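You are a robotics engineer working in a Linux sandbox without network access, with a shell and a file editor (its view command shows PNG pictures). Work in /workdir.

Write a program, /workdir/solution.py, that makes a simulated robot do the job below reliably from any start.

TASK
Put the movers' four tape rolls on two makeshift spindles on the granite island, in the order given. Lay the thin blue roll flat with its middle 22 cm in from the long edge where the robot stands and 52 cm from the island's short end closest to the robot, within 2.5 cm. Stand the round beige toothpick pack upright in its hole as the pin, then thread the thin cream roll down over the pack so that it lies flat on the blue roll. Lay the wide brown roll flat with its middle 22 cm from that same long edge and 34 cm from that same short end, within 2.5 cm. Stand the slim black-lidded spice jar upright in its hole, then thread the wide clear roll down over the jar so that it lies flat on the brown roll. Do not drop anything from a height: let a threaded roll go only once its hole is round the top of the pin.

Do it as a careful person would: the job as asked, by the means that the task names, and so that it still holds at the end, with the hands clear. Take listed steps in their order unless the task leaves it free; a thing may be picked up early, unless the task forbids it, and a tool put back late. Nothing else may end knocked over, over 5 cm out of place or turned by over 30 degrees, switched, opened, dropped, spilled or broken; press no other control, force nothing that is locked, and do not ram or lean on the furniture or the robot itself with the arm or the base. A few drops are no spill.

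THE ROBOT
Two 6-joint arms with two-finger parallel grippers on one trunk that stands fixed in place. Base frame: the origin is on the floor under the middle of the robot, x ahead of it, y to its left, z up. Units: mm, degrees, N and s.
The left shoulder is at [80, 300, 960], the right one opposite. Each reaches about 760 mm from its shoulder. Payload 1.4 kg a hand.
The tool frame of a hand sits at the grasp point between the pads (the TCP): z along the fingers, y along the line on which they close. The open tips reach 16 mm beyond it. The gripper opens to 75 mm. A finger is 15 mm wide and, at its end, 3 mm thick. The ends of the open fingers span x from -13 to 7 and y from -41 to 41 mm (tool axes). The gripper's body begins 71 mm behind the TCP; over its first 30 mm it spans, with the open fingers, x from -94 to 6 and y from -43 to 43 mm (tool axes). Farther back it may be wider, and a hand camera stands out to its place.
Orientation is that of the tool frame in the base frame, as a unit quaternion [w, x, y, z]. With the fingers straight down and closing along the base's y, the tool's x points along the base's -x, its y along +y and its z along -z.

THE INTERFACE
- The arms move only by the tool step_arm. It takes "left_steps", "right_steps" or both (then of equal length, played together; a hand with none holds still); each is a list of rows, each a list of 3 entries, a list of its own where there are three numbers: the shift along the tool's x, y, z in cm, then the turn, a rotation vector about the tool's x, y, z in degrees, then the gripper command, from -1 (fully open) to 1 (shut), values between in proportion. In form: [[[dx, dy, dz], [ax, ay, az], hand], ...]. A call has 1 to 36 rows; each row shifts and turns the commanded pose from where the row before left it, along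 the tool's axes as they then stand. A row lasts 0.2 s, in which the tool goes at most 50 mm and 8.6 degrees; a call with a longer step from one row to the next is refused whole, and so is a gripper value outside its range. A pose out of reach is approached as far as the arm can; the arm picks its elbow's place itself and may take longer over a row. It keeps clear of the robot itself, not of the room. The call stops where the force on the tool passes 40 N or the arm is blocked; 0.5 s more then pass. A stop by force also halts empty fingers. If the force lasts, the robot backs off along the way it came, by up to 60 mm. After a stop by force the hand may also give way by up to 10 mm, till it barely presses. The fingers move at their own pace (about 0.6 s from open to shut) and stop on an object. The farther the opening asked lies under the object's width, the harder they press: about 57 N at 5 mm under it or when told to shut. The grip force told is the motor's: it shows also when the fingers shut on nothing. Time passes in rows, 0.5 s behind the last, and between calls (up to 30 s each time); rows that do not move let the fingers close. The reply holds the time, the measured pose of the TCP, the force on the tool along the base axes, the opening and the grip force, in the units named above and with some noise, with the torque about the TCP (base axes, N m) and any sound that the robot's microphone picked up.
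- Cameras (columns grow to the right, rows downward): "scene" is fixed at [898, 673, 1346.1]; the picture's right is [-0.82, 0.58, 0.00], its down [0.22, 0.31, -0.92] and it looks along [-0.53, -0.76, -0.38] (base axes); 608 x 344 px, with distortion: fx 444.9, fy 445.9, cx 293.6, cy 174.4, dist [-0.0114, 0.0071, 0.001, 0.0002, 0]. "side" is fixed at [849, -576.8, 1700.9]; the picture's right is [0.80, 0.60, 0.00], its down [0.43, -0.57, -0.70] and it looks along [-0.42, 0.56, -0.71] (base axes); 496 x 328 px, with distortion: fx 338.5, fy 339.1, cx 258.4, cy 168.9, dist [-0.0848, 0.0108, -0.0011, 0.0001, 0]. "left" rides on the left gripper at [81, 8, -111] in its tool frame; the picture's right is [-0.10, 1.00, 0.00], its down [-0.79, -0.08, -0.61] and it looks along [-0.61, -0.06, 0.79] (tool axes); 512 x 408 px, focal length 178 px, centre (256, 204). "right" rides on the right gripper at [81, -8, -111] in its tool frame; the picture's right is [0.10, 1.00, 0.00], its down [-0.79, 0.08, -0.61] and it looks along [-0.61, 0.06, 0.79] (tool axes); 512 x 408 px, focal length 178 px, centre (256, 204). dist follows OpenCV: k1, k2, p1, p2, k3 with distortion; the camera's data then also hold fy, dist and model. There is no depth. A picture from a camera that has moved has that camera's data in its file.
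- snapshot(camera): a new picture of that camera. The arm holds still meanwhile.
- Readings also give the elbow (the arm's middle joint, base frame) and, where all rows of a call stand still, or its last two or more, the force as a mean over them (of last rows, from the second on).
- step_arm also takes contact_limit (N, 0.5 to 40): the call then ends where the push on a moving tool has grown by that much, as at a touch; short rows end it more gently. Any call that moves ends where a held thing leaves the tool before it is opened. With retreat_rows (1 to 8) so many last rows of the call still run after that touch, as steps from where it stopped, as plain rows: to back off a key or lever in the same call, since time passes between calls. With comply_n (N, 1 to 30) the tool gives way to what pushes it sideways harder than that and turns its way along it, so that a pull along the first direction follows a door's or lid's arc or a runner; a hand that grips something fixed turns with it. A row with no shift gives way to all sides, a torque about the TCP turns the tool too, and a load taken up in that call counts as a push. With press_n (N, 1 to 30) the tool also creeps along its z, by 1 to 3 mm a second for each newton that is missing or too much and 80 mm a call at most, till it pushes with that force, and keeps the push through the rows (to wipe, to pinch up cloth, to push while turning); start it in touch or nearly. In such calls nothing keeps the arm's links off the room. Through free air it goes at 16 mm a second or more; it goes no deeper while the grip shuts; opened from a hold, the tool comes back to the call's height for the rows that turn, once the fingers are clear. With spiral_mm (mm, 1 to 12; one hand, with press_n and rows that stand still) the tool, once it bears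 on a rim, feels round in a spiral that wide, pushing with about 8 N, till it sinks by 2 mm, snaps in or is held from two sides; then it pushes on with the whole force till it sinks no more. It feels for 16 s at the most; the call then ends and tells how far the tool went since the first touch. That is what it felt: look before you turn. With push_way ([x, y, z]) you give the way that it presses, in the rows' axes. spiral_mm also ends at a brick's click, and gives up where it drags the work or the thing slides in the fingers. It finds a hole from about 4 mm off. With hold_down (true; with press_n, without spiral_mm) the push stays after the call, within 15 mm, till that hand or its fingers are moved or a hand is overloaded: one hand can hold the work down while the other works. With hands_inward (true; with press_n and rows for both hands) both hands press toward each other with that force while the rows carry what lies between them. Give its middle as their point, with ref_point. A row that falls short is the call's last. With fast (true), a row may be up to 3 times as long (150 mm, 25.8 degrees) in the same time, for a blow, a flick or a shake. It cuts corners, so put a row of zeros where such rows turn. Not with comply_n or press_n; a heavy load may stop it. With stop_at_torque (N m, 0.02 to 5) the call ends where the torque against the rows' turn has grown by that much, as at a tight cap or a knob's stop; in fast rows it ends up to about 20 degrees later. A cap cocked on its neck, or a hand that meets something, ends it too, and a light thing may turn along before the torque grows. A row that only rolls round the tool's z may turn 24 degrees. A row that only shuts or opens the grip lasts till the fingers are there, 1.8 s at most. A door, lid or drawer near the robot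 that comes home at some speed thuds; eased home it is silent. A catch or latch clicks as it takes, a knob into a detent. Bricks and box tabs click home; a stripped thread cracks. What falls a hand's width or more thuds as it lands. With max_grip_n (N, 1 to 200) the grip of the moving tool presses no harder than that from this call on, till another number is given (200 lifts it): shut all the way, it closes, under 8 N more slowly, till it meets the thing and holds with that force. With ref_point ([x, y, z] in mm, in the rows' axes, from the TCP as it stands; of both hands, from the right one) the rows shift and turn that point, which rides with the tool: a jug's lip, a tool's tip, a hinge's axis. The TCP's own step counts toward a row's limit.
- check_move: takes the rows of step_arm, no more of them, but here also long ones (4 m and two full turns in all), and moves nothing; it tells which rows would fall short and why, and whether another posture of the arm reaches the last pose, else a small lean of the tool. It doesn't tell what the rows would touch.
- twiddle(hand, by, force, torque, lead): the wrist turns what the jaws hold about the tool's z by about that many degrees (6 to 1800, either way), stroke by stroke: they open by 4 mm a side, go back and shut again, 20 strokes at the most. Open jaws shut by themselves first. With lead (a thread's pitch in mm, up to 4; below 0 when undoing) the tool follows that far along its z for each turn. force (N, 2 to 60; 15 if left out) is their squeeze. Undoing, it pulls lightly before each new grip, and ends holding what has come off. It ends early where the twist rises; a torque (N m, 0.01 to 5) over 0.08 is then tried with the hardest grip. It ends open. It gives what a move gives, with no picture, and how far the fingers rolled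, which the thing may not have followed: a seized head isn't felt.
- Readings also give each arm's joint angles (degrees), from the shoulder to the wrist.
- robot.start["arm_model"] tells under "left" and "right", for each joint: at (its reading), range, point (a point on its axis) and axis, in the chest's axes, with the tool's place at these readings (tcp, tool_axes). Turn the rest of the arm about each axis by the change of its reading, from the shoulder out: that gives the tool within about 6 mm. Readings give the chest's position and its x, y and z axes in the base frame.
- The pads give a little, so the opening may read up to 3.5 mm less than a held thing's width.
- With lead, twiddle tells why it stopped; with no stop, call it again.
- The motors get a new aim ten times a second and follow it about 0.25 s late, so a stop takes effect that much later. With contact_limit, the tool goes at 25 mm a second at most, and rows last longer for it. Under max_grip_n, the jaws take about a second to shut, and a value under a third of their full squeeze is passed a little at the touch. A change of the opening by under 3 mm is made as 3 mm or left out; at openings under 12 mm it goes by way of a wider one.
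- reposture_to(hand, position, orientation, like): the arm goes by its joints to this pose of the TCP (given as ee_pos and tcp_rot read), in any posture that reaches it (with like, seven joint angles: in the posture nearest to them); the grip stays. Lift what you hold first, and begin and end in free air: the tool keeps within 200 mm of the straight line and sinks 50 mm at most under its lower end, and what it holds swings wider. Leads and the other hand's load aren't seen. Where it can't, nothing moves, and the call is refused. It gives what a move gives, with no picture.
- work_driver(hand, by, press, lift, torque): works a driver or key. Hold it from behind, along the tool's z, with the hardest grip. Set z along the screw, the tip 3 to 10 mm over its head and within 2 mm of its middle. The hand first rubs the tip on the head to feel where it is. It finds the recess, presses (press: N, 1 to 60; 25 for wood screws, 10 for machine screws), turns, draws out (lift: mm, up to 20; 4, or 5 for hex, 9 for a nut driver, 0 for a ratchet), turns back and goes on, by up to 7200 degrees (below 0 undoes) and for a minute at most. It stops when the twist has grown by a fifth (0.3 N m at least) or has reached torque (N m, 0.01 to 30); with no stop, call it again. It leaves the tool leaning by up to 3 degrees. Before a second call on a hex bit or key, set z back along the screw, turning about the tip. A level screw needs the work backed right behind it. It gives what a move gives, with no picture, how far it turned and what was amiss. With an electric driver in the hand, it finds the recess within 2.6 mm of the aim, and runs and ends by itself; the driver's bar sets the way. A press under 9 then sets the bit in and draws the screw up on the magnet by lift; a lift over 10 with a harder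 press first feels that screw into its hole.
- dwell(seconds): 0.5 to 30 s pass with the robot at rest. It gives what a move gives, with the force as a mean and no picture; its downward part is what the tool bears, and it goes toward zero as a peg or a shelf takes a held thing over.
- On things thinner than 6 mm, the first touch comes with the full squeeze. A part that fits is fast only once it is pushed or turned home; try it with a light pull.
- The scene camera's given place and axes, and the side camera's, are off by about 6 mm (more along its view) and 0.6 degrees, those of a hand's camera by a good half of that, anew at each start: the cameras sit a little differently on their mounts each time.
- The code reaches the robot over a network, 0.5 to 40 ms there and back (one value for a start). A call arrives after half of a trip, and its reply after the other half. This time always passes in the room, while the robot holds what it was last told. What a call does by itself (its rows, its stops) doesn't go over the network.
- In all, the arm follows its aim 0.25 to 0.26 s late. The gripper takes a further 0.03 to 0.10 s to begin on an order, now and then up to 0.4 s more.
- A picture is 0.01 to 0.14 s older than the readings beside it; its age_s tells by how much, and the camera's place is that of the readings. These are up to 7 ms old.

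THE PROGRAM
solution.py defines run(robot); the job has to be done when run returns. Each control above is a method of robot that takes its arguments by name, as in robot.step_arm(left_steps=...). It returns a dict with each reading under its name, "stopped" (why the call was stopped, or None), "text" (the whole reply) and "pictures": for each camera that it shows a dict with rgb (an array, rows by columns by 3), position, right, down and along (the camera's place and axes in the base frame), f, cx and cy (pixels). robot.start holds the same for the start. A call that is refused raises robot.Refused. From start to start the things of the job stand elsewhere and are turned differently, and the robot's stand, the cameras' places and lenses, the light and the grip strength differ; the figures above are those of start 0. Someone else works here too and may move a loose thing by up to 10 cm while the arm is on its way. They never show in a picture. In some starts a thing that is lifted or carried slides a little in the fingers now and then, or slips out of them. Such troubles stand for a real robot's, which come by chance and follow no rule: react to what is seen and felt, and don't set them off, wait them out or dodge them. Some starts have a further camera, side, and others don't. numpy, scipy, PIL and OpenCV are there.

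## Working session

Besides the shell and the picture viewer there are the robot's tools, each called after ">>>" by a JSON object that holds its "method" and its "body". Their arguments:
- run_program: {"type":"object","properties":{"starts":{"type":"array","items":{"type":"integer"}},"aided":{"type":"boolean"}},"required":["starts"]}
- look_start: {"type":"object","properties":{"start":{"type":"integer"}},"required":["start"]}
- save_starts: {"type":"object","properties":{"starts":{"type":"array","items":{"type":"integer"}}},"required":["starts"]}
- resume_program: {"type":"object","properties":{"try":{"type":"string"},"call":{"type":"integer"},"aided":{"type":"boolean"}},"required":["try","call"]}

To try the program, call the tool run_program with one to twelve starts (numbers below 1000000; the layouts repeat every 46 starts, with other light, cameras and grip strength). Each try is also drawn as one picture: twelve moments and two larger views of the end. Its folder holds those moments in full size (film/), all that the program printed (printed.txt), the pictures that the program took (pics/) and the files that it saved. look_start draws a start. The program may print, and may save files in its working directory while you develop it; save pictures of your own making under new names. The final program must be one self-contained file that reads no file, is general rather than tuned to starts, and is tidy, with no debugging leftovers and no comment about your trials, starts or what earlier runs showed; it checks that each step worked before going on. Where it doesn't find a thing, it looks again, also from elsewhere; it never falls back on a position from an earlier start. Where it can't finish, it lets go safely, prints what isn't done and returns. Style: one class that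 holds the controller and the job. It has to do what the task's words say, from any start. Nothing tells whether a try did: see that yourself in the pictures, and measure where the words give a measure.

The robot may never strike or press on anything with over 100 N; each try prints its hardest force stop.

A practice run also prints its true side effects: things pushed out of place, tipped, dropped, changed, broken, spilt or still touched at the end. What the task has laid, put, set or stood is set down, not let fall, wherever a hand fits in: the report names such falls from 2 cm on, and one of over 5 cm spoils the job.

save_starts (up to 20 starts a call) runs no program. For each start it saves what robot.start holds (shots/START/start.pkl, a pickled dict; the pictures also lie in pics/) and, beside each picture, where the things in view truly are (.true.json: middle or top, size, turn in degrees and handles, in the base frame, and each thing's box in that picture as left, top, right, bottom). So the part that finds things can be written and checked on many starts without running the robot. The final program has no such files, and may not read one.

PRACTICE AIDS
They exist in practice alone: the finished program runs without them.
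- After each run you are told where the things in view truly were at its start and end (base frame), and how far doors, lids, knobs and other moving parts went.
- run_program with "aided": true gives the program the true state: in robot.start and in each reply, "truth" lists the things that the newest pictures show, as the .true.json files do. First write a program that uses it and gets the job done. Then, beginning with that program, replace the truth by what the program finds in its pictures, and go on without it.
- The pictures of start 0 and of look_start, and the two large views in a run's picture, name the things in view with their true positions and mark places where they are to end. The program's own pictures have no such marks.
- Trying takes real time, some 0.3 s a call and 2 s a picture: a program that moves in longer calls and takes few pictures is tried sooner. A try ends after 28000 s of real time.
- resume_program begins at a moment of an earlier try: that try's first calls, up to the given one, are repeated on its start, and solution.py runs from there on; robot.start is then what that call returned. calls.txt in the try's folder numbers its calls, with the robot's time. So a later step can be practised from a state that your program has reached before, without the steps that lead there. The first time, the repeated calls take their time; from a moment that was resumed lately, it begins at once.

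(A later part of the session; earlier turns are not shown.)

```bash
cd /workdir; cat src/move.py src/job.py
```

```text
    # ---- Moving

    def move(self, hand, aims=(), pace=30, rest=0, **options):
        """Commands the hand through the aims; raises RuntimeError if it is stopped or loses its load."""
        arm, path = self.arms[hand], [self.arms[hand].aim]
        for aim in aims:
            path += list(between(path[-1], aim, pace))
        path = np.array(path + path[-1:] * rest)
        rows = [[(step[:3, 3] / 10).tolist(), twist(step[:3, :3]).tolist(), float(1 - arm.jaws / 37.5)]
                for step in np.linalg.inv(path[:-1]) @ path[1:]]
        arm.aim, arm.parked = path[-1], arm.parked and not len(aims)
        for first in range(0, len(rows), 36):
            self.now = self.robot.step_arm(**{hand + "_steps": rows[first:first + 36]}, **options)
            trouble = self.now["stopped"]
            if trouble:
                arm.aim = self.reading(hand)
            for name in list(self.held):
                if self.now[self.held[name] + "_grip_width"] < 6:
                    self.lose(name)
                    trouble = f"the {name} has slipped out of the fingers"
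            if trouble:
                raise RuntimeError(trouble)

    def lose(self, name):
        foot = self.pose(name)[:3]
        del self.held[name]
        self.stand(name, np.r_[foot[:2], TOP], 20)
        self.unsure.add(name)

    def come_to_rest(self, hand):
        """A joint that sticks may break free late, so this waits till the readings stand still."""
        for _ in range(4):
            before = self.reading(hand)
            self.move(hand, rest=1)
            if abs(self.reading(hand) - before).max() < 1.5:
                break

    def set_jaws(self, hand, width, **options):
        self.arms[hand].jaws = min(width, 75)
        self.move(hand, rest=3, **options)

    def reachable(self, hand, aim, point=np.zeros(3)):
        """The nearest aim that leaves the elbow a little bent: drawn back, or tilted up about a point of the load.

        A straight arm stays straight instead, and its hand tilts down to shorten it.
        """
        straight = self.arms[hand].straight
        backs, tilts = np.reshape(np.mgrid[0:60, 0:13 if straight or point.any() else 1], (2, -1, 1))
        tilted = aim @ frame(point, turn(tilts * [0, 1 if straight else -1, 0])) @ frame(-point)
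        aims = frame(-backs * self.outward(hand, aim[:3, 3])) @ tilted
        amiss = abs(self.reach(hand, aims) + 6) - 0.7 if straight else 10 - self.reach(hand, aims)
        return aims[np.argmin((backs + 2.5 * tilts)[:, 0] + 100 * np.maximum(amiss, 0))]

    def travel(self, hand, goal):
        """Goes round the things to a goal in free air."""
        self.arms[hand].straight = False
        sag = max(self.arms[hand].aim[2, 3] - self.reading(hand)[2, 3], 12)
        aims = [self.reachable(hand, frame(sag * UP) @ self.aims(hand, tool)) for tool in self.route(hand, goal)]
        self.move(hand, aims, 20 if self.held else 30)

    def steer(self, hand, goal, point=np.zeros(3), stride=14):
        """Leads a point of the tool straight to where the goal has it, making up for sag and friction.

        Upright corrections are halved where the arm overshoots, and grow where it sticks.
        """
        arm, where = self.arms[hand], lambda tool: tool[:3, :3] @ point + tool[:3, 3]
        start, end = where(self.tool(hand)), where(goal)
        count, gain, last = 1 + int(np.linalg.norm(end - start) / stride), 0.7, 0
        for index in range(count + 6):
            tool, lag = self.tool(hand), (arm.aim - self.reading(hand))[:3, 3]
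            miss = start + (end - start) * min(index / count, 1) - where(tool)
            level = abs(miss[2]) < 2
            if index >= count and not level:
                gain = gain / 2 if miss[2] * last < 0 else min(1.5 * gain, 1.1) if abs(miss[2] - last) < 1 else gain
            shift = miss * [1, 1, 0 if level else gain] + (end - start) / count * (index < count)
            shift, last = unit(shift) * min(np.linalg.norm(shift), 1.5 * stride), miss[2]
            swing = twist(goal[:3, :3] @ tool[:3, :3].T)
            swing *= 0.7 * (np.linalg.norm(swing) > 2)
            aim = self.reachable(hand, frame(where(arm.aim) + shift, turn(swing)) @ frame(-where(arm.aim)) @ arm.aim, point)
            arrived = index >= count and level and np.linalg.norm(where(aim) - where(arm.aim)) < 1.6
            if arrived or (lag[2] < -20 and shift[2] <= 0) or (np.linalg.norm(lag) > 40 and shift @ lag > 0):
                break
            self.move(hand, [aim], 10, rest=1)

    def rise(self, hand, height):
        self.steer(hand, self.backed(self.tool(hand), height), stride=25)

    def go_to_lookout(self, hand, index=0):
        place, heading, tilt = LOOKOUTS[index]
        if index or not self.arms[hand].parked:
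            self.travel(hand, frame(np.multiply(place, [1, HANDS[hand], 1]), facing(HANDS[hand] * heading, tilt)))
            self.arms[hand].parked = index == 0

    def park(self, but=None):
        for hand in HANDS:
            if hand != but:
                self.go_to_lookout(hand)

    # ---- The job

    def picture(self, camera):
        if camera in HANDS:
            self.come_to_rest(camera)
        return self.robot.snapshot(camera=camera)["pictures"][camera]

    def look(self, camera, wanted=(), edges=False):
        seen = self.study(self.develop(camera, self.picture(camera)), wanted, edges)
        self.unsure -= seen
        return seen

    def begin(self):
        """Takes stock of the room, brings the hands over the top and finds how their cameras sit."""
        for camera in self.fixed:
            self.unsure -= self.study(self.develop(camera, self.robot.start["pictures"][camera]), THINGS, True)
        for hand, arm in self.arms.items():
            self.move(hand, [frame(max(1020 - arm.aim[2, 3], 0) * UP) @ arm.aim])
        self.park()
        for hand in HANDS:
            picture = self.picture(hand)
            self.calibrate(self.develop(hand, picture))
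            self.unsure -= self.study(self.develop(hand, picture), THINGS, True)

    def survey(self):
        """Looks from one place after another till every thing and edge is found, first nearby and then anywhere."""
        views = [(camera, None) for camera in self.fixed]
        views += [(hand, index) for index in range(len(LOOKOUTS)) for hand in HANDS]
        for _ in range(2):
            for camera, lookout in views:
                if not self.unsure and self.found >= set(EDGES):
                    return
                self.park(but=camera)
                if camera in HANDS:
                    self.go_to_lookout(camera, lookout)
                self.look(camera, [name for name in THINGS if name in self.unsure], True)
            self.found -= self.unsure
        if self.unsure or not self.found >= set(EDGES):
            raise LookupError("not found: " + ", ".join({*THINGS, *EDGES} - self.found))

    def goal(self, name):
        """Where a thing's foot belongs."""
        if name in SITES:
            return carried(self.island(self.state), np.r_[SITES[name], 0, UP])[:3]
        return np.r_[self.pose(STEPS[name].hosts[-1])[:2], TOP + STEPS[name].level]

    def done(self, name):
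        hosts = STEPS[name].hosts
        if not self.found >= {name, *hosts, *EDGES} or name in self.held or name in self.unsure:
            return False
        if hosts:
            inner, outer = sorted((THINGS[name], THINGS[hosts[-1]]), key=lambda shape: shape.hole)
            play = outer.hole - inner.radius + 7
        else:
            play = 22 if any(self.done(pin) for pin in STEPS if STEPS[pin].hosts == (name,)) else 12
        miss, axis = np.split(self.pose(name) - np.r_[self.goal(name), 0, 0, 0], 2)
        return np.hypot(*miss[:2]) < play and abs(miss[2]) < 9 and unit(axis)[2] > np.cos(np.radians(10))

    def sight(self, hand, name):
        """Makes sure by a picture that the thing is still where the hand is going."""
        expected = self.pose(name)[:3]
        if name not in self.look(hand, [name]):
            self.unsure.add(name)
            raise RuntimeError(f"the {name} is not in sight")
        if np.linalg.norm(self.pose(name)[:3] - expected) > 20:
            raise RuntimeError(f"the {name} is not where it was")

    def close_in(self, plan):
        """Brings the open fingers round the thing, with a straight arm if a bent one falls short."""
        name, hand, arm = plan.name, plan.hand, self.arms[plan.hand]
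        axes = np.array([np.cross(plan.stance[:3, 1], UP), plan.stance[:3, 1], UP])
        short, up = -axes[0] @ plan.stance[:3, 3], 0
        for _ in range(5):
            self.steer(hand, self.stance(plan, up, min(4 - short, 0) * arm.straight))
            self.sight(hand, name)
            ahead, aside, above = axes @ (self.tool(hand) - self.stance(plan))[:3, 3]
            spent, up = self.reach(hand, arm.aim) < 12, 0
            if spent and short - ahead > 15 and not arm.straight:
                arm.straight, up = True, 10
            elif (spent or abs(ahead) < 5) and abs(aside) < 3 and abs(above) < 3.5:
                break
        if abs(aside) > 8 or above > 7:
            raise RuntimeError(f"the fingers do not get round the {name}")

    def pick(self, plan):
        name, hand, shape = plan.name, plan.hand, THINGS[plan.name]
        far, near = ((75, 50), (35, 0)) if shape.hole else ((70, 110), (15, 55))
        self.park(but=hand)
        self.arms[hand].jaws = 46 if shape.hole else 75
        self.travel(hand, self.stance(plan, *far))
        self.sight(hand, name)
        plan = self.plan(name, plan.target, plan.step, [hand])
        if plan.cost >= IMPOSSIBLE:
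            raise RuntimeError(f"the {hand} hand has no way to the {name}")
        self.travel(hand, self.stance(plan, *near))
        self.steer(hand, self.stance(plan, *near))
        self.sight(hand, name)
        self.close_in(plan)
        self.set_jaws(hand, 0, max_grip_n=30 if name == "pack" else 200)
        width = shape.radius - shape.hole + 3 if shape.hole else 2 * shape.radius - 4
        if abs(self.now[hand + "_grip_width"] - width) > 8:
            self.unsure.add(name)
            raise RuntimeError(f"the fingers have not caught the {name}")
        self.grabbed(name, hand)
        self.rise(hand, 45 if self.arms[hand].straight else 35)
        self.look(hand, [name])

    def check_place(self, name, step, target):
        """Makes sure that the held thing's place is as planned, and gives the heading to put it there with."""
        turns, costs = self.stances(self.held[name], name, self.grip(name)[None], target, step)
        if not all(map(self.done, step.hosts)) or (step.hosts and np.linalg.norm(self.goal(name) - target) > 25):
            raise RuntimeError(f"the place for the {name} is not as it was")
        if costs[0] >= IMPOSSIBLE:
            raise RuntimeError(f"the {name} cannot be put down as it is held")
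        return turns[0]

    def put(self, name, step, target):
        """Brings the held thing over its place, lines it up by pictures, lowers it and lets go."""
        hand, heading = self.held[name], self.check_place(name, step, target)
        in_hand = lambda: self.state[self.part[name]][:3]
        bias = heading[:, 1] * np.sign(self.grip(name)[1, 3]) * (3 if step.level else 0)
        place = lambda: (self.goal(name) if step is STEPS[name] else target) + bias
        stance = lambda height: frame(place() + height * UP, heading) @ self.grip(name)
        self.travel(hand, stance(step.rise + 8))
        looks = (self.look(camera, step.hosts[:1]) for camera in (hand, *self.fixed))
        if not any(seen & set(step.hosts) or not step.hosts for seen in looks):
            self.unsure |= set(step.hosts)
        for attempt in range(5):
            self.check_place(name, step, target)
            self.steer(hand, stance(step.rise), in_hand())
            seen = self.look(hand, [name])
            if name in seen and np.hypot(*(self.pose(name)[:2] - place()[:2])) < 2.6 + 0.6 * attempt:
                break
        else:
            raise RuntimeError(f"the {name} does not line up")
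        for _ in range(3):
            self.steer(hand, stance(step.fall), in_hand(), 9)
            self.look(hand)
            miss = self.pose(name)[:3] - place() - step.fall * UP
            if miss[2] < 5 and np.hypot(*miss[:2]) < 6:
                break
        if miss[2] > 10:
            raise RuntimeError(f"the {name} does not go down")
        self.release(name, step)

    def release(self, name, step):
        """Opens the fingers, draws them out and sees how the thing lies."""
        foot, hand = np.r_[self.pose(name)[:2], TOP + step.level], self.held.pop(name)
        self.assume(name, np.r_[foot, UP], [5, 5, 5, 0.07, 0.07, 0])
        self.unsure.add(name)
        self.set_jaws(hand, self.now[hand + "_grip_width"] + (7 if step.level else 14 if THINGS[name].hole else 25))
        self.rise(hand, 40)
        self.travel(hand, self.backed(self.tool(hand), 20, 45))
        if name in self.look(hand, [name]) and self.done(name):
            self.stand(name, np.r_[self.pose(name)[:2], foot[2]], 2.5)

    def recover(self):
        """Gets the hands clear after a setback, and sets a held thing aside."""
        for hand, arm in self.arms.items():
            if not arm.parked:
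                if hand not in self.held.values() and arm.jaws == 0:
                    self.set_jaws(hand, self.now[hand + "_grip_width"] + 20)
                self.rise(hand, np.clip(TOP + 140 - self.tool(hand)[2, 3], 0, 50))
        for name, hand in list(self.held.items()):
            self.look(hand, [name])
            cost = lambda spot: (self.stances(hand, name, self.grip(name)[None], spot, ASIDE)[1][0]
                                 + 0.1 * np.linalg.norm(spot - self.pose(name)[:3]))
            self.put(name, ASIDE, min(self.spare_spots(name), key=cost))

    def work(self):
        """Carries things till every step holds, also after a last look with the hands clear."""
        checked, troubled = False, False
        for _ in range(30):
            try:
                if troubled:
                    self.recover()
                troubled = False
                self.survey()
                name = next((name for name in STEPS if not self.done(name)), None)
                if name:
                    checked, plan = False, self.choose(name)
                    self.pick(plan)
                    self.put(plan.name, plan.step, plan.target)
                elif checked:
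                    return self.park()
                else:
                    checked, self.unsure = True, {name for name in THINGS if THINGS[name].hole}
            except RuntimeError as trouble:
                print("Setback:", trouble)
                troubled, self.setbacks = True, self.setbacks + 1

    def let_go(self):
        """Lowers whatever is still held till it touches, and takes the hands away."""
        for name, hand in list(self.held.items()):
            with contextlib.suppress(RuntimeError):
                down = frame((TOP - 5 - self.pose(name)[2]) * UP) @ self.arms[hand].aim
                self.move(hand, [self.reachable(hand, down)], 5, contact_limit=15)
            if name in self.held:
                self.release(name, ASIDE)
        self.park()

    def run(self):
        for phase in (self.begin, self.work, self.let_go):
            try:
                phase()
            except (RuntimeError, LookupError, self.robot.Refused) as trouble:
                print("Stopped:", trouble)
        left = [step.task for name, step in STEPS.items() if not self.done(name)]
        print("Not done: " + "; ".join(left) if left else "Both spindles are done.")


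def run(robot):
    Job(robot).run()
```

>>> {"method": "run_program", "body": {"starts": [7,15,17,23], "aided": true}}

```text
start 7: the program ran to its end; ended at 553 s after 539 calls; force stops 0; side effects: spice broken; spilled 33 ml or g; something was spilt; picture: runs/018_start7/film.png
truly, at the start (base frame, mm): masking tape roll middle [502.0, -157.0, 926.0], turned 6.0 degrees; near corner of the island top [540.0, 0.0, 914.0], turned -90.0 degrees; toothpick pack middle [700.0, -116.0, 947.0], turned -90.0 degrees; masking tape roll middle [614.0, -304.0, 926.0], turned -146.0 degrees; packing tape roll middle [598.0, 192.0, 938.0], turned -91.0 degrees; paprika jar middle [829.0, 267.0, 964.0], turned -116.0 degrees; packing tape roll middle [620.0, 314.0, 938.0], turned -90.0 degrees; cutlery top drawer middle [599.0, 90.0, 769.0], slid to 0.0 (shut 0.0, open 430.0); toddler drawer middle [597.0, -610.0, 768.0], slid to 0.0 (shut 0.0, open 430.0)
truly, at the end (base frame, mm): masking tape roll middle [601.0, -91.0, 926.0], turned 11.0 degrees; near corner of the island top [540.0, 0.0, 914.0], turned -90.0 degrees; toothpick pack middle [603.0, -94.0, 947.0], turned -96.0 degrees; masking tape roll middle [601.0, -92.0, 950.0], turned -122.0 degrees; packing tape roll middle [603.0, 85.0, 938.0], turned -106.0 degrees; paprika jar middle [7100.0, -20674.0, -60043.0], turned -66.0 degrees; packing tape roll middle [447.0, 283.0, 938.0], turned -91.0 degrees; drinking glass middle [720.0, -500.0, 969.0], turned -90.0 degrees
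truly, parts that move: cutlery top drawer slides from 0 (shut) to 430 (open) mm: 0 at the start, 0 to 0 on the way, 0 at the end; toddler drawer slides from 0 (shut) to 430 (open) mm: 0 at the start, 0 to 0 on the way, 0 at the end; cutlery second drawer slides from 0 (shut) to 430 (open) mm: 0 at the start, 0 to 0 on the way, 0 at the end; wipes tub lid turns from 0 (shut) to 110 (open) degrees: -0 at the start, -0 to -0 on the way, -0 at the end
Setback: the brown is not where it was
PICK clear left cost 113
  REPLY 293 {'stopped': None, 'clock': 285.6, 'left hand out of reach, approached as far as the arm can': 'row 2 (row 2: the arm is stretched; short by 5.0 mm and 1.0 degrees)'}
Setback: the fingers have not caught the jar
Setback: the fingers have not caught the jar
Setback: the fingers have not caught the jar
Setback: the fingers do not get round the jar
Setback: the fingers have not caught the jar
  REPLY 491 {'stopped': None, 'clock': 489.9, 'heard': 'crash'}
Stopped: not found: jar
Not done: stand the spice jar in the brown roll; thread the clear roll over the jar
VERDICT mask(1,-1,12) mask(1,-2,36) toot(3,-4,33) pack(3,-5,24) pack(-153,193,24) papr(6500,-20764,-60957)t148

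start 15: the program ran to its end; ended at 236 s after 440 calls; force stops 0; side effects: none; picture: runs/018_start15/film.png
truly, at the start (base frame, mm): masking tape roll middle [424.0, -304.0, 926.0], turned -177.0 degrees; near corner of the island top [540.0, -200.0, 914.0], turned -90.0 degrees; toothpick pack middle [700.0, -299.0, 947.0], turned -90.0 degrees; masking tape roll middle [582.0, -420.0, 926.0], turned 114.0 degrees; packing tape roll middle [447.0, 59.0, 938.0], turned -141.0 degrees; paprika jar middle [808.0, 113.0, 964.0], turned 86.0 degrees; packing tape roll middle [620.0, 131.0, 938.0], turned -90.0 degrees
truly, at the end (base frame, mm): masking tape roll middle [424.0, -304.0, 926.0], turned -177.0 degrees; near corner of the island top [540.0, -200.0, 914.0], turned -90.0 degrees; toothpick pack middle [700.0, -299.0, 947.0], turned -90.0 degrees; masking tape roll middle [582.0, -420.0, 926.0], turned 114.0 degrees; packing tape roll middle [447.0, 59.0, 938.0], turned -141.0 degrees; paprika jar middle [808.0, 113.0, 964.0], turned 86.0 degrees; packing tape roll middle [620.0, 131.0, 938.0], turned -90.0 degrees
as the arm can': 'row 1 (row 1: joint 4 at its end (1 is at the shoulder); short by 28.0 mm and 4.0 degrees)'}
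  REPLY 426 {'stopped': None, 'clock': 229.6, 'right hand out of reach, approached as far as the arm can': 'row 1 (row 1: joint 4 at its end (1 is at the shoulder); short by 26.0 mm and 3.0 degrees)'}
Setback: the fingers do not get round the blue
  REPLY 439 {'stopped': None, 'clock': 236.0, 'right hand out of reach, approached as far as the arm can': 'row 1 (row 1: joint 4 at its end (1 is at the shoulder); short by 27.0 mm and 4.0 degrees)'}
Not done: lay the blue roll in its place; stand the toothpick pack in the blue roll; thread the cream roll over the pack; lay the brown roll in its place; stand the spice jar in the brown roll; thread the clear roll over the jar
VERDICT mask(-176,-14,12) mask(-18,-130,12) toot(100,-9,33) pack(-153,169,24) pack(20,241,24) papr(208,223,50)

start 17: the program ran to its end; ended at 281 s after 187 calls; force stops 0; side effects: none; picture: runs/018_start17/film.png
truly, at the start (base frame, mm): masking tape roll middle [461.0, -135.0, 926.0], turned -74.0 degrees; near corner of the island top [540.0, 0.0, 914.0], turned -90.0 degrees; toothpick pack middle [736.0, -160.0, 947.0], turned -90.0 degrees; masking tape roll middle [601.0, -283.0, 926.0], turned -174.0 degrees; packing tape roll middle [535.0, 116.0, 938.0], turned -61.0 degrees; paprika jar middle [811.0, 259.0, 964.0], turned -90.0 degrees; packing tape roll middle [659.0, 269.0, 938.0], turned 166.0 degrees; cutlery top drawer middle [599.0, 90.0, 769.0], slid to 0.0 (shut 0.0, open 430.0); toddler drawer middle [597.0, -610.0, 768.0], slid to 0.0 (shut 0.0, open 430.0)
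truly, at the end (base frame, mm): masking tape roll middle [601.0, -90.0, 926.0], turned -75.0 degrees; near corner of the island top [540.0, 0.0, 914.0], turned -90.0 degrees; toothpick pack middle [815.0, -133.0, 947.0], turned -92.0 degrees; masking tape roll middle [601.0, -283.0, 926.0], turned -174.0 degrees; packing tape roll middle [535.0, 116.0, 938.0], turned -61.0 degrees; paprika jar middle [811.0, 259.0, 964.0], turned -90.0 degrees; packing tape roll middle [659.0, 269.0, 938.0], turned 166.0 degrees; drinking glass middle [720.0, -500.0, 969.0], turned -90.0 degrees
truly, parts that move: cutlery top drawer slides from 0 (shut) to 430 (open) mm: 0 at the start, 0 to 0 on the way, 0 at the end; toddler drawer slides from 0 (shut) to 430 (open) mm: 0 at the start, 0 to 0 on the way, 0 at the end; cutlery second drawer slides from 0 (shut) to 430 (open) mm: 0 at the start, 0 to 0 on the way, 0 at the end; wipes tub lid turns from 0 (shut) to 110 (open) degrees: -0 at the start, -0 to -0 on the way, -0 at the end
e pack is out of reach or hemmed in
Setback: the pack is out of reach or hemmed in
Setback: the pack is out of reach or hemmed in
Setback: the pack is out of reach or hemmed in
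Setback: the pack is out of reach or hemmed in
Setback: the pack is out of reach or hemmed in
Setback: the pack is out of reach or hemmed in
Setback: the pack is out of reach or hemmed in
Setback: the pack is out of reach or hemmed in
Setback: the pack is out of reach or hemmed in
Setback: the pack is out of reach or hemmed in
Setback: the pack is out of reach or hemmed in
Setback: the pack is out of reach or hemmed in
Not done: stand the toothpick pack in the blue roll; thread the cream roll over the pack; lay the brown roll in its place; stand the spice jar in the brown roll; thread the clear roll over the jar
VERDICT mask(1,0,12) mask(1,-193,12) toot(215,-43,33) pack(-65,26,24) pack(59,179,24) papr(211,169,50)

start 23: the program ran to its end; ended at 180 s after 333 calls; force stops 0; side effects: none; picture: runs/018_start23/film.png
truly, at the start (base frame, mm): masking tape roll middle [456.0, -428.0, 926.0], turned 102.0 degrees; near corner of the island top [490.0, -250.0, 914.0], turned -90.0 degrees; toothpick pack middle [679.0, -410.0, 947.0], turned -90.0 degrees; masking tape roll middle [591.0, -536.0, 926.0], turned 87.0 degrees; packing tape roll middle [400.0, 10.0, 938.0], turned -21.0 degrees; paprika jar middle [762.0, 23.0, 964.0], turned 42.0 degrees; packing tape roll middle [607.0, 59.0, 938.0], turned 138.0 degrees
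truly, at the end (base frame, mm): masking tape roll middle [456.0, -428.0, 926.0], turned 102.0 degrees; near corner of the island top [490.0, -250.0, 914.0], turned -90.0 degrees; toothpick pack middle [679.0, -410.0, 947.0], turned -90.0 degrees; masking tape roll middle [591.0, -536.0, 926.0], turned 87.0 degrees; packing tape roll middle [400.0, 10.0, 938.0], turned -21.0 degrees; paprika jar middle [762.0, 23.0, 964.0], turned 42.0 degrees; packing tape roll middle [607.0, 59.0, 938.0], turned 138.0 degrees
oached as far as the arm can': 'row 1 (row 1: joint 4 at its end (1 is at the shoulder); short by 20.0 mm and 3.0 degrees)'}
  REPLY 329 {'stopped': None, 'clock': 177.9, 'right hand out of reach, approached as far as the arm can': 'row 1 (row 1: joint 4 at its end (1 is at the shoulder); short by 19.0 mm and 3.0 degrees)'}
Setback: the blue is not in sight
  REPLY 332 {'stopped': None, 'clock': 179.6, 'right hand out of reach, approached as far as the arm can': 'row 1 (row 1: joint 4 at its end (1 is at the shoulder); short by 21.0 mm and 3.0 degrees)'}
Not done: lay the blue roll in its place; stand the toothpick pack in the blue roll; thread the cream roll over the pack; lay the brown roll in its place; stand the spice jar in the brown roll; thread the clear roll over the jar
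VERDICT mask(-94,-88,12) mask(41,-196,12) toot(129,-70,33) pack(-150,170,24) pack(57,219,24) papr(212,183,50)
```

```bash
cd /workdir; head -c 5000 runs/018_start15/notes.txt; echo; head -30 runs/018_start15/moves.txt
```

```text
  #0 look scene begin:954 H[ 0.3 -0.9  2.5  0.2 -0.  -0.3] | blue?:0.59/0.62/-1 brown?:0.82/0.65/-1 clear?:0.86/0.66/-1 jar?:0.64/0.71/-1 cream?:0.65/0.66/-1 pack?:0.52/0.53/-1 long edge?:0.58/0.57/-1 short end?:0.84/0.93/-1
  #1 look side begin:954 H[-1.9 -4.   2.5  0.3 -0.2  0. ] | cream:0.74/0.61/3 blue:0.60/0.58/0 clear:0.83/0.65/2 brown:0.78/0.59/1 pack:0.41/0.50/1 jar:0.49/0.54/0 long edge:0.74/0.74/0 short end:0.76/0.79/1
  REPLY 3 {'stopped': None, 'clock': 4.2, 'left hand out of reach, approached as far as the arm can': 'row 1 (row 1: joint 4 at its end (1 is at the shoulder); short by 25.0 mm and 0.0 degrees)'}
  REPLY 4 {'stopped': None, 'clock': 5.0, 'right hand out of reach, approached as far as the arm can': 'row 1 (row 1: joint 4 at its end (1 is at the shoulder); short by 11.0 mm and 0.0 degrees)'}
  #2 look left begin:961 H[-5.8  0.7  3.3  1.8 -3.9 -1.5] blue[-4.7 -2.   0. ]t0 pack[-3.1 -2.6  0.5]t0 cream[  4.  -14.6  -0. ]t0 brown[-3. -1.  0.]t0 jar[-2.5 -1.5 -0.4]t0 clear[-2.8 -1.4 -0. ]t0 | brown:0.66/0.62/2 pack:0.41/0.62/0 jar- cream- clear- blue- cream?:0.27/0.60/-1 long edge:0.68/0.91/0 short end:0.81/0.90/0
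  #3 look right begin:961 H[-0.8 -0.4  4.1 -0.2  1.9 -0.8] blue[-4.1 -1.5  0. ]t0 pack[-2.5 -2.2  0.5]t0 cream[  4.5 -14.   -0. ]t0 brown[-2.3 -0.5 -0. ]t0 jar[-1.8 -1.1 -0.4]t0 clear[-1.7 -0.8  0. ]t0 | clear:0.83/0.64/1 brown:0.72/0.65/1 jar:0.46/0.73/0 cream- blue- pack- long edge:0.67/0.77/0 short end:0.45/0.79/0
PICK blue right cost 8 tilt 29 off [ -2.9 -42.5  24.4] at [ 419.9 -305.4  914. ] to [ 602. -295.  914.] aside False t=6.8 call 8
  REPLY 9 {'stopped': None, 'clock': 8.3, 'right hand out of reach, approached as far as the arm can': 'row 1 (row 1: joint 4 at its end (1 is at the shoulder); short by 22.0 mm and 6.0 degrees)'}
  #4 look right pick:1029 H[-1.4  0.1  4.5 -0.1  1.9 -0.8] blue[-4.1 -1.3  0. ]t0 cream[  4.8 -14.2  -0. ]t0 | clear:0.82/0.66/0 brown:0.70/0.66/1 blue- jar:0.45/0.73/0 pack- cream-
Setback: the blue is not in sight
  steer 0 miss[  0.    0.  -14.6] ang 0.0 lag[130.6 115.8  31.9] F[-0.2, 0.1, 0.8] w46.1
  REPLY 12 {'stopped': None, 'clock': 10.0, 'right hand out of reach, approached as far as the arm can': 'row 1 (row 1: joint 4 at its end (1 is at the shoulder); short by 27.0 mm and 5.0 degrees)'}
  #5 look scene survey:974 H[ 3.   2.4  3.6  0.  -0.  -0.6] blue[-4.6 -2.1  0. ]t0 | clear:0.87/0.66/0 brown:0.82/0.64/1 blue:0.59/0.62/1 cream:0.76/0.68/1 jar:0.64/0.71/0 pack:0.52/0.53/1 long edge:0.60/0.62/0 short end:0.85/0.94/0
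PICK blue right cost 9 tilt 29 off [-1.5 42.5 24.4] at [ 419.4 -306.1  914. ] to [ 600.8 -294.4  914. ] aside False t=10.0 call 13
  REPLY 14 {'stopped': None, 'clock': 11.0, 'right hand out of reach, approached as far as the arm can': 'row 1 (row 1: joint 4 at its end (1 is at the shoulder); short by 23.0 mm and 6.0 degrees)'}
  #6 look right pick:1029 H[-2.6  0.5  5.5 -0.1  1.8 -0.8] blue[-4.5 -2.   0. ]t0 | clear:0.81/0.67/0 brown:0.72/0.65/1 blue- jar:0.45/0.71/0 pack- cream-
Setback: the blue is not in sight
  steer 0 miss[  0.    0.  -14.5] ang 0.0 lag[133.6 201.4  47.9] F[3.2, -1.7, 1.5] w46.1
  REPLY 17 {'stopped': None, 'clock': 12.7, 'right hand out of reach, approached as far as the arm can': 'row 1 (row 1: joint 4 at its end (1 is at the shoulder); short by 24.0 mm and 3.0 degrees)'}
  #7 look scene survey:974 H[ 3.4  2.8  4.1  0.  -0.  -0.6] blue[-4.9 -2.5  0. ]t0 | clear:0.88/0.67/0 brown:0.82/0.64/0 blue:0.60/0.62/1 cream:0.76/0.68/0 jar:0.65/0.71/0 pack:0.51/0.53/0 long edge:0.61/0.62/0 short end:0.85/0.94/0
PICK blue right cost 9 tilt 29 off [-1.4 42.5 24.4] at [ 419.1 -306.4  914. ] to [ 600.4 -294.1  914. ] aside False t=12.7 call 18
  REPLY 19 {'stopped': None, 'clock': 13.7, 'right hand out of reach, approached as far as the arm can': 'row 1 (row 1: joint 4 at its end (1 is at the shoulder); short by 25.0 mm and 6.0 degrees)'}
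  #8 look right pick:1029 H[-2.9  0.6  6.4  0.   1.8 -0.8] blue[-4.9 -2.5  0. ]t0 | clear:0.81/0.66/0 brown:0.70/0.70/0 blue- jar:0.47/0.70/0 pack- cream-
Setback: the blue is not in sight
  steer 0 miss[  0.   0. -14.] ang 0.0 lag[137.  203.3  62.6] F[2.4, -1.0, 1.9] w46.1
  REPLY 22 {'stopped': None, 'clock': 15.4, 'right hand out of reach, approached as far as the arm can': 'row 1 (row 1: joint 4 at its end (1 is at the shoulder); short by 23.0 mm and 3.0 degrees)'}
  #9 look scene survey:974 H[ 3.6  2.9  4.4  0.  -0.  -0.6] blue[-5.2 -2.8  0. ]t0 | clear:0.87/0.66/0 brown:0.83/0.64/1 blue:0.60/0.63/1 cream:0.75/0.68/0 jar:0.64/0.71/0 pack:0.52/0.53/0 long edge:0.60/0.62/0 short end:0.85/0.94/0
PICK blue right cost 9 tilt 29 off [-1.4 42.5 24.4] at [ 418.9 -306.7  914. ] to [ 600.2 -293.9  914. ] aside False t=15.4 call 23
  REPLY 24 {'stopped': None, 'clock': 16.5, 'right hand out of reach, approached as far as the arm can': 'row 1 (row 1: joint 4 at its end (1 is at the shoulder); short by 27.0 mm and 6.0 degrees)'}
  #10 look right pick:1029 H[-2.7  0.3  6.9  0.   1.7 -0.8] b
1 2.8 left aim [ 303.3  300.3 1032.6] at [ 303.2  300.4 1032.6] [-0.3, 5.0, 0.0, 87.5, 88.3, 89.5, -0.3] [-0.4, -0.8, -0.6] 75.1
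2 3.5 right aim [ 237.2 -462.7 1034.5] at [ 237.3 -462.7 1034.5] [-36.2, 1.4, 0.0, 90.8, 87.5, 90.3, -35.9] [0.6, -0.1, 0.2] 75.1
3 4.2 left aim [ 330.  400. 1092.] at [ 303.2  300.4 1032.6] [-0.3, 5.0, 0.0, 87.5, 88.3, 89.5, -0.3] [0.6, -0.2, 0.4] 75.1
4 5.0 right aim [ 330. -400. 1092.] at [ 237.1 -462.4 1034.6] [-36.2, 1.3, 0.0, 90.8, 87.6, 90.3, -35.9] [0.7, -1.1, -0.2] 75.1
5 5.7 left aim [ 330.  400. 1092.] at [ 303.2  300.4 1032.6] [-0.3, 5.0, 0.0, 87.5, 88.3, 89.5, -0.3] [0.3, -0.1, 0.0] 75.1
7 6.8 right aim [ 330. -400. 1092.] at [ 237.1 -462.4 1034.6] [-36.2, 1.3, 0.0, 90.8, 87.6, 90.3, -35.9] [0.6, -0.3, 0.1] 75.1
9 8.3 right aim [ 367.1 -347.1 1066.8] at [ 236.5 -462.9 1034.9] [-36.3, 1.3, 0.0, 90.8, 87.6, 90.3, -36.0] [1.7, -1.2, -0.3] 46.1
10 9.0 right aim [ 367.1 -347.1 1066.8] at [ 236.5 -462.9 1034.9] [-36.3, 1.3, 0.0, 90.8, 87.6, 90.3, -36.0] [-0.2, 0.1, 0.8] 46.1
12 10.0 right aim [ 330.  -400.  1107.4] at [ 235.6 -463.3 1034.9] [-36.4, 1.3, 0.0, 90.8, 87.7, 90.5, -36.0] [1.8, 1.5, -0.2] 46.1
14 11.0 right aim [ 367.9 -262.7 1081.9] at [ 234.3 -464.1 1034. ] [-36.5, 1.3, 0.0, 91.0, 87.7, 90.7, -35.9] [2.7, -1.2, 2.3] 46.1
15 11.7 right aim [ 367.9 -262.7 1081.9] at [ 234.3 -464.1 1034. ] [-36.5, 1.3, 0.0, 91.0, 87.7, 90.7, -35.9] [3.2, -1.7, 1.5] 46.1
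17 12.7 right aim [ 330.  -400.  1122.4] at [ 232.4 -466.2 1034.3] [-37.0, 1.3, 0.0, 91.0, 87.7, 91.1, -36.4] [1.5, 0.9, -0.5] 46.1
19 13.7 right aim [ 367.7 -263.  1096.2] at [ 230.7 -466.3 1033.7] [-37.1, 1.2, 0.0, 91.3, 87.7, 91.2, -36.4] [3.9, -1.8, 1.8] 46.1
20 14.5 right aim [ 367.7 -263.  1096.2] at [ 230.7 -466.3 1033.6] [-37.1, 1.2, 0.0, 91.3, 87.7, 91.2, -36.4] [2.4, -1.0, 1.9] 46.1
22 15.4 right aim [ 328.1 -399.3 1136.2] at [ 228.4 -469.3 1033.6] [-37.7, 1.2, 0.0, 91.3, 87.7, 91.6, -36.9] [0.9, -1.0, 1.0] 46.1
24 16.5 right aim [ 367.4 -263.2 1109.7] at [ 226.7 -470.  1033.3] [-37.7, 1.2, 0.0, 91.5, 87.7, 92.1, -36.6] [2.4, -1.1, 0.9] 46.1
25 17.2 right aim [ 367.4 -263.2 1109.7] at [ 226.7 -470.  1033.2] [-37.7, 1.2, 0.0, 91.5, 87.7, 92.1, -36.6] [1.7, -0.8, 1.4] 46.1
27 18.2 right aim [ 317.8 -395.5 1149.7] at [ 225.8 -470.7 1033. ] [-37.9, 1.2, 0.0, 91.6, 87.7, 92.3, -36.8] [2.5, -0.6, 1.9] 46.1
29 19.2 right aim [ 367.3 -263.4 1123.3] at [ 222.7 -471.7 1032.6] [-38.1, 1.0, 0.0, 92.0, 87.7, 92.9, -36.7] [0.8, -0.5, 1.2] 46.1
30 19.9 right aim [ 367.3 -263.4 1123.3] at [ 222.5 -471.5 1032.7] [-38.1, 1.0, 0.0, 92.0, 87.8, 92.9, -36.7] [2.0, 0.1, 0.3] 46.1
32 20.9 right aim [ 305.6 -391.  1163.6] at [ 221.8 -472.7 1032.5] [-38.4, 1.0, 0.0, 92.0, 87.8, 92.9, -36.9] [1.5, 0.2, 1.1] 46.1
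34 21.9 right aim [ 364.  -348.2 1137.9] at [ 218.9 -472.1 1031.8] [-38.5, 0.6, 0.0, 92.7, 87.7, 93.3, -37.0] [0.3, 0.5, -1.7] 46.1
35 22.6 right aim [ 364.  -348.2 1137.9] at [ 218.4 -472.3 1031.8] [-38.5, 0.6, 0.0, 92.7, 87.7, 93.3, -37.0] [0.1, -0.7, -0.5] 46.1
37 23.6 right aim [ 289.7 -385.  1178.5] at [ 217.6 -473.6 1032.1] [-38.9, 0.6, 0.0, 92.7, 87.7, 93.3, -37.3] [1.2, -0.8, 0.1] 46.1
39 24.6 right aim [ 367.1 -263.7 1152.4] at [ 216.2 -474.  1032.4] [-38.8, 0.4, 0.0, 92.8, 87.7, 93.8, -37.3] [2.2, -1.7, 2.8] 46.1
40 25.4 right aim [ 367.1 -263.7 1152.4] at [ 215.9 -474.3 1032.3] [-38.9, 0.4, 0.0, 92.8, 87.7, 93.8, -37.3] [1.3, -1.0, 1.6] 46.1
42 26.3 right aim [ 418.1 -263.8 1089.9] at [ 215.  -474.9 1032.2] [-39.2, 0.4, 0.0, 92.9, 87.7, 93.8, -37.5] [2.0, -0.6, 1.8] 46.1
43 27.1 right aim [ 418.1 -263.8 1089.9] at [ 215.  -474.9 1032.2] [-39.2, 0.4, 0.0, 92.9, 87.7, 93.8, -37.5] [2.9, -1.7, 2.1] 46.1
45 28.0 right aim [ 330.  -400.  1133.2] at [ 213.2 -477.3 1032.6] [-39.4, 0.4, 0.0, 92.9, 87.7, 94.4, -37.7] [1.5, 0.2, 1.3] 46.1
47 29.1 right aim [ 368.  -263.  1109.8] at [ 211.7 -477.5 1031.9] [-39.7, 0.4, 0.0, 93.2, 87.7, 94.5, -37.7] [1.3, -2.5, 0.8] 46.1
```

```bash
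cd /workdir; head -c 3500 runs/018_start23/notes.txt; echo; head -20 runs/018_start23/moves.txt; ls runs | tail -20
```

```text
  #0 look scene begin:954 H[-0.2  1.1  1.4  0.2  0.   0.1] | blue?:0.62/0.64/-1 brown?:0.80/0.67/-1 clear?:0.88/0.72/-1 jar?:0.68/0.75/-1 cream?:0.50/0.49/-1 pack?:0.46/0.61/-1 long edge?:0.72/0.79/-1 short end?:0.76/0.86/-1
  #1 look side begin:954 H[-2.   0.2  0.9  0.1  0.   0.1] | cream:0.62/0.64/1 blue:0.68/0.65/0 brown:0.73/0.60/0 clear:0.82/0.62/0 pack:0.52/0.50/0 jar:0.51/0.63/0 long edge:0.57/0.49/0 short end:0.71/0.81/0
  REPLY 3 {'stopped': None, 'clock': 4.2, 'left hand out of reach, approached as far as the arm can': 'row 1 (row 1: joint 4 at its end (1 is at the shoulder); short by 21.0 mm and 0.0 degrees)'}
  REPLY 4 {'stopped': None, 'clock': 4.9, 'right hand out of reach, approached as far as the arm can': 'row 1 (row 1: joint 4 at its end (1 is at the shoulder); short by 11.0 mm and 0.0 degrees)'}
  #2 look left begin:961 H[-10.5   0.5  -0.1  -2.1   1.7  -0. ] blue[-9.   0.6  0. ]t0 pack[-8.7  1.2  0.5]t0 cream[-8.6  0.5 -0. ]t0 brown[22.1  7.8  0. ]t0 jar[-8.9  1.  -0.3]t0 clear[-9.6  0.6 -0. ]t0 | brown:0.41/0.20/-1! clear:0.01/0.13/-1! jar:0.16/0.15/-1! pack:0.06/0.17/-1! cream- blue- brown:0.42/0.19/-1! clear:0.01/0.09/-1! jar:0.20/0.15/-1! pack-0.06/0.07/-1! cream- blue- brown?:0.41/0.63/-1 pack?:0.14/0.20/-1! long edge:0.07/0.22/-1! short end:0.09/0.29/-1!
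  #3 look right begin:961 H[-10.6   3.9   5.5   0.8   1.1  -1.6] blue[-4.7  3.3 -0. ]t0 pack[-4.5  3.5  0.5]t0 cream[-4.4  2.9 -0. ]t0 brown[-4.8  7.  -0. ]t0 jar[-4.9  2.9 -0.3]t0 clear[-4.9  3.   0.1]t0 | blue:0.64/0.71/1 clear:0.88/0.60/2 brown:0.65/0.67/2 jar:0.44/0.66/0 pack- cream- long edge:0.80/0.92/0 short end:0.49/0.80/0
PICK blue right cost 7 tilt 20 off [12.2 40.7 25.1] at [ 451.3 -424.7  914. ] to [ 547.  -343.1  914. ] aside False t=6.8 call 8
  REPLY 9 {'stopped': None, 'clock': 8.4, 'right hand out of reach, approached as far as the arm can': 'row 1 (row 1: joint 4 at its end (1 is at the shoulder); short by 25.0 mm and 6.0 degrees)'}
  #4 look right pick:1029 H[-10.9   4.2   6.8   0.8   1.2  -1.7] blue[-4.6  3.3 -0. ]t0 | clear:0.88/0.60/0 brown:0.64/0.66/1 blue:0.62/0.77/0 jar:0.45/0.66/0 pack- cream-
  REPLY 12 {'stopped': None, 'clock': 10.0, 'right hand out of reach, approached as far as the arm can': 'row 1 (row 1: joint 4 at its end (1 is at the shoulder); short by 25.0 mm and 3.0 degrees)'}
  steer 0 miss[-239.7  -77.7   67.5] ang 28.4 lag[228.8  81.9 -35.8] F[2.0, -1.9, 1.4] w46.0
  #5 look right pick:1035 H[-11.8   5.    8.    0.9   1.2  -1.7] blue[-4.5  3.3 -0. ]t0 | clear:0.88/0.63/0 brown:0.67/0.61/0 blue:0.62/0.77/0 jar:0.45/0.69/0 pack- cream-
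  steer 0 miss[-240.7  -76.8  103.6] ang 28.4 lag[228.8  81.9 -35.8] F[2.0, -1.7, 1.4] w46.0
  #6 look right close_in:1013 H[-12.1   5.2   8.6   1.    1.2  -1.6] blue[-4.3  3.3 -0. ]t0 | clear:0.89/0.64/0 brown:0.68/0.64/0 blue:0.60/0.73/0 jar:0.44/0.66/0 pack- cream-
  steer 0 miss[-241.3  -76.6  104.2] ang 28.4 lag[228.9  81.9 -35.8] F[2.1, -0.7, 2.1] w46.0
  #7 look right close_in:1013 H[-12.3   5.4   9.1   1.    1.3  -1.6] blue[-4.2  3.3  0. ]t0 | clear:0.88/0.62/0 brown:0.68/0.66/0 blue:0.61/0.73/0 jar:0.45/0.68/0 pack- cream-
  steer 0 miss[-241.6  -76.4  104.7] ang 28.4 lag[228.9  81.9 -35.8] F[2.5, -0.7, 1.7] w46.0
  #8 look right close_in:1013 H[-12.4   5.4   9.2   1.    1.3  -1.6] blue[-4.1  3.3  0. ]t0 | clear:0.89/0.61/0 brown:0.68/0.63/0 blue:0.61/0.74/0 jar:0.46/0.63/0 pack- cream-
  steer 0 miss[-241.8  -76.4  104.9] ang 28.4 lag[229.   81.9 -35.8] F[2.7, -1.9, 1.9] w46.0
  #9 
1 2.7 left aim [ 306.   300.3 1033.2] at [ 306.   300.2 1033.2] [0.3, 4.8, 0.0, 87.4, 87.6, 90.6, -0.2] [-0.7, -0.3, -0.4] 75.0
2 3.4 right aim [ 236.6 -464.1 1034.4] at [ 236.5 -464.2 1034.4] [-36.5, 1.4, 0.0, 90.7, 87.5, 90.2, -36.4] [0.6, -0.7, 0.5] 75.0
3 4.2 left aim [ 330.  400. 1092.] at [ 304.4  300.5 1033.4] [0.3, 4.6, 0.0, 87.6, 87.8, 90.6, -0.2] [1.3, 0.2, 1.2] 75.0
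4 4.9 right aim [ 330. -400. 1092.] at [ 236.2 -464.  1034.5] [-36.5, 1.4, 0.0, 90.7, 87.6, 90.2, -36.4] [0.4, -0.6, -0.4] 75.0
5 5.6 left aim [ 330.  400. 1092.] at [ 304.4  300.6 1033.3] [0.3, 4.6, 0.0, 87.6, 87.8, 90.6, -0.2] [1.7, -0.4, 1.3] 75.0
7 6.8 right aim [ 330. -400. 1092.] at [ 236.2 -464.  1034.5] [-36.5, 1.4, 0.0, 90.7, 87.6, 90.2, -36.4] [-0.2, 0.3, -1.1] 75.0
9 8.4 right aim [ 415.8 -368.8 1066. ] at [ 236.1 -464.2 1034.4] [-36.6, 1.4, 0.0, 90.7, 87.6, 90.2, -36.4] [1.5, -0.4, 0.8] 46.0
10 9.1 right aim [ 415.8 -368.8 1066. ] at [ 236.1 -464.1 1034.4] [-36.6, 1.4, 0.0, 90.7, 87.6, 90.2, -36.4] [1.3, -1.4, 0.9] 46.0
12 10.0 right aim [ 463.6 -383.9  998.9] at [ 234.8 -465.8 1034.7] [-36.9, 1.4, 0.0, 90.7, 87.6, 90.5, -36.7] [2.0, -1.9, 1.4] 46.0
13 10.7 right aim [ 463.6 -383.9  998.9] at [ 234.8 -465.8 1034.7] [-36.9, 1.4, 0.0, 90.7, 87.6, 90.5, -36.7] [2.0, -1.7, 1.4] 46.0
15 11.6 right aim [ 463.6 -383.9  998.9] at [ 234.7 -465.8 1034.7] [-36.9, 1.4, 0.0, 90.7, 87.6, 90.5, -36.7] [2.1, -0.7, 2.1] 46.0
17 12.5 right aim [ 463.6 -383.9  998.9] at [ 234.7 -465.8 1034.7] [-36.9, 1.4, 0.0, 90.7, 87.6, 90.5, -36.7] [2.5, -0.7, 1.7] 46.0
19 13.4 right aim [ 463.6 -383.9  998.9] at [ 234.6 -465.8 1034.7] [-36.9, 1.4, 0.0, 90.7, 87.6, 90.5, -36.7] [2.7, -1.9, 1.9] 46.0
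21 14.3 right aim [ 463.6 -383.9  998.9] at [ 234.6 -465.8 1034.7] [-36.9, 1.4, 0.0, 90.7, 87.6, 90.5, -36.7] [2.9, -0.9, 2.0] 46.0
23 15.2 right aim [ 463.6 -383.9  998.9] at [ 234.6 -465.8 1034.7] [-36.9, 1.4, 0.0, 90.8, 87.6, 90.5, -36.7] [2.1, -0.2, 0.9] 46.0
25 16.1 right aim [ 463.6 -383.9 1008.7] at [ 234.7 -465.7 1034.7] [-36.8, 1.4, 0.0, 90.7, 87.6, 90.5, -36.7] [0.9, 0.2, -0.2] 46.0
26 16.8 right aim [ 463.5 -384.  1015.5] at [ 234.6 -465.7 1035.2] [-36.9, 1.2, 0.0, 90.8, 87.6, 90.5, -36.7] [1.3, -0.5, 0.1] 46.0
27 17.5 right aim [ 463.5 -384.1 1025.3] at [ 234.9 -465.4 1035.2] [-36.8, 1.3, 0.0, 90.7, 87.6, 90.5, -36.7] [0.3, -0.5, -1.4] 46.0
28 18.2 right aim [ 463.2 -384.5 1035.5] at [ 235.  -465.3 1035.7] [-36.8, 1.3, 0.0, 90.6, 87.7, 90.5, -36.7] [-1.7, 0.1, -2.1] 46.0
29 18.9 right aim [ 462.8 -385.  1045.1] at [ 235.5 -465.7 1036.5] [-36.7, 1.3, 0.0, 90.4, 87.8, 90.5, -36.7] [-1.0, 0.1, -1.1] 46.0
011_start3
011_start33
011_start7
012_start33
013_start0
014_start17
015_start15
015_start17
015_start23
015_start58
015_start60
015_start62
015_start7
015_start79
016_start15
017_start15
018_start15
018_start17
018_start23
018_start7
```

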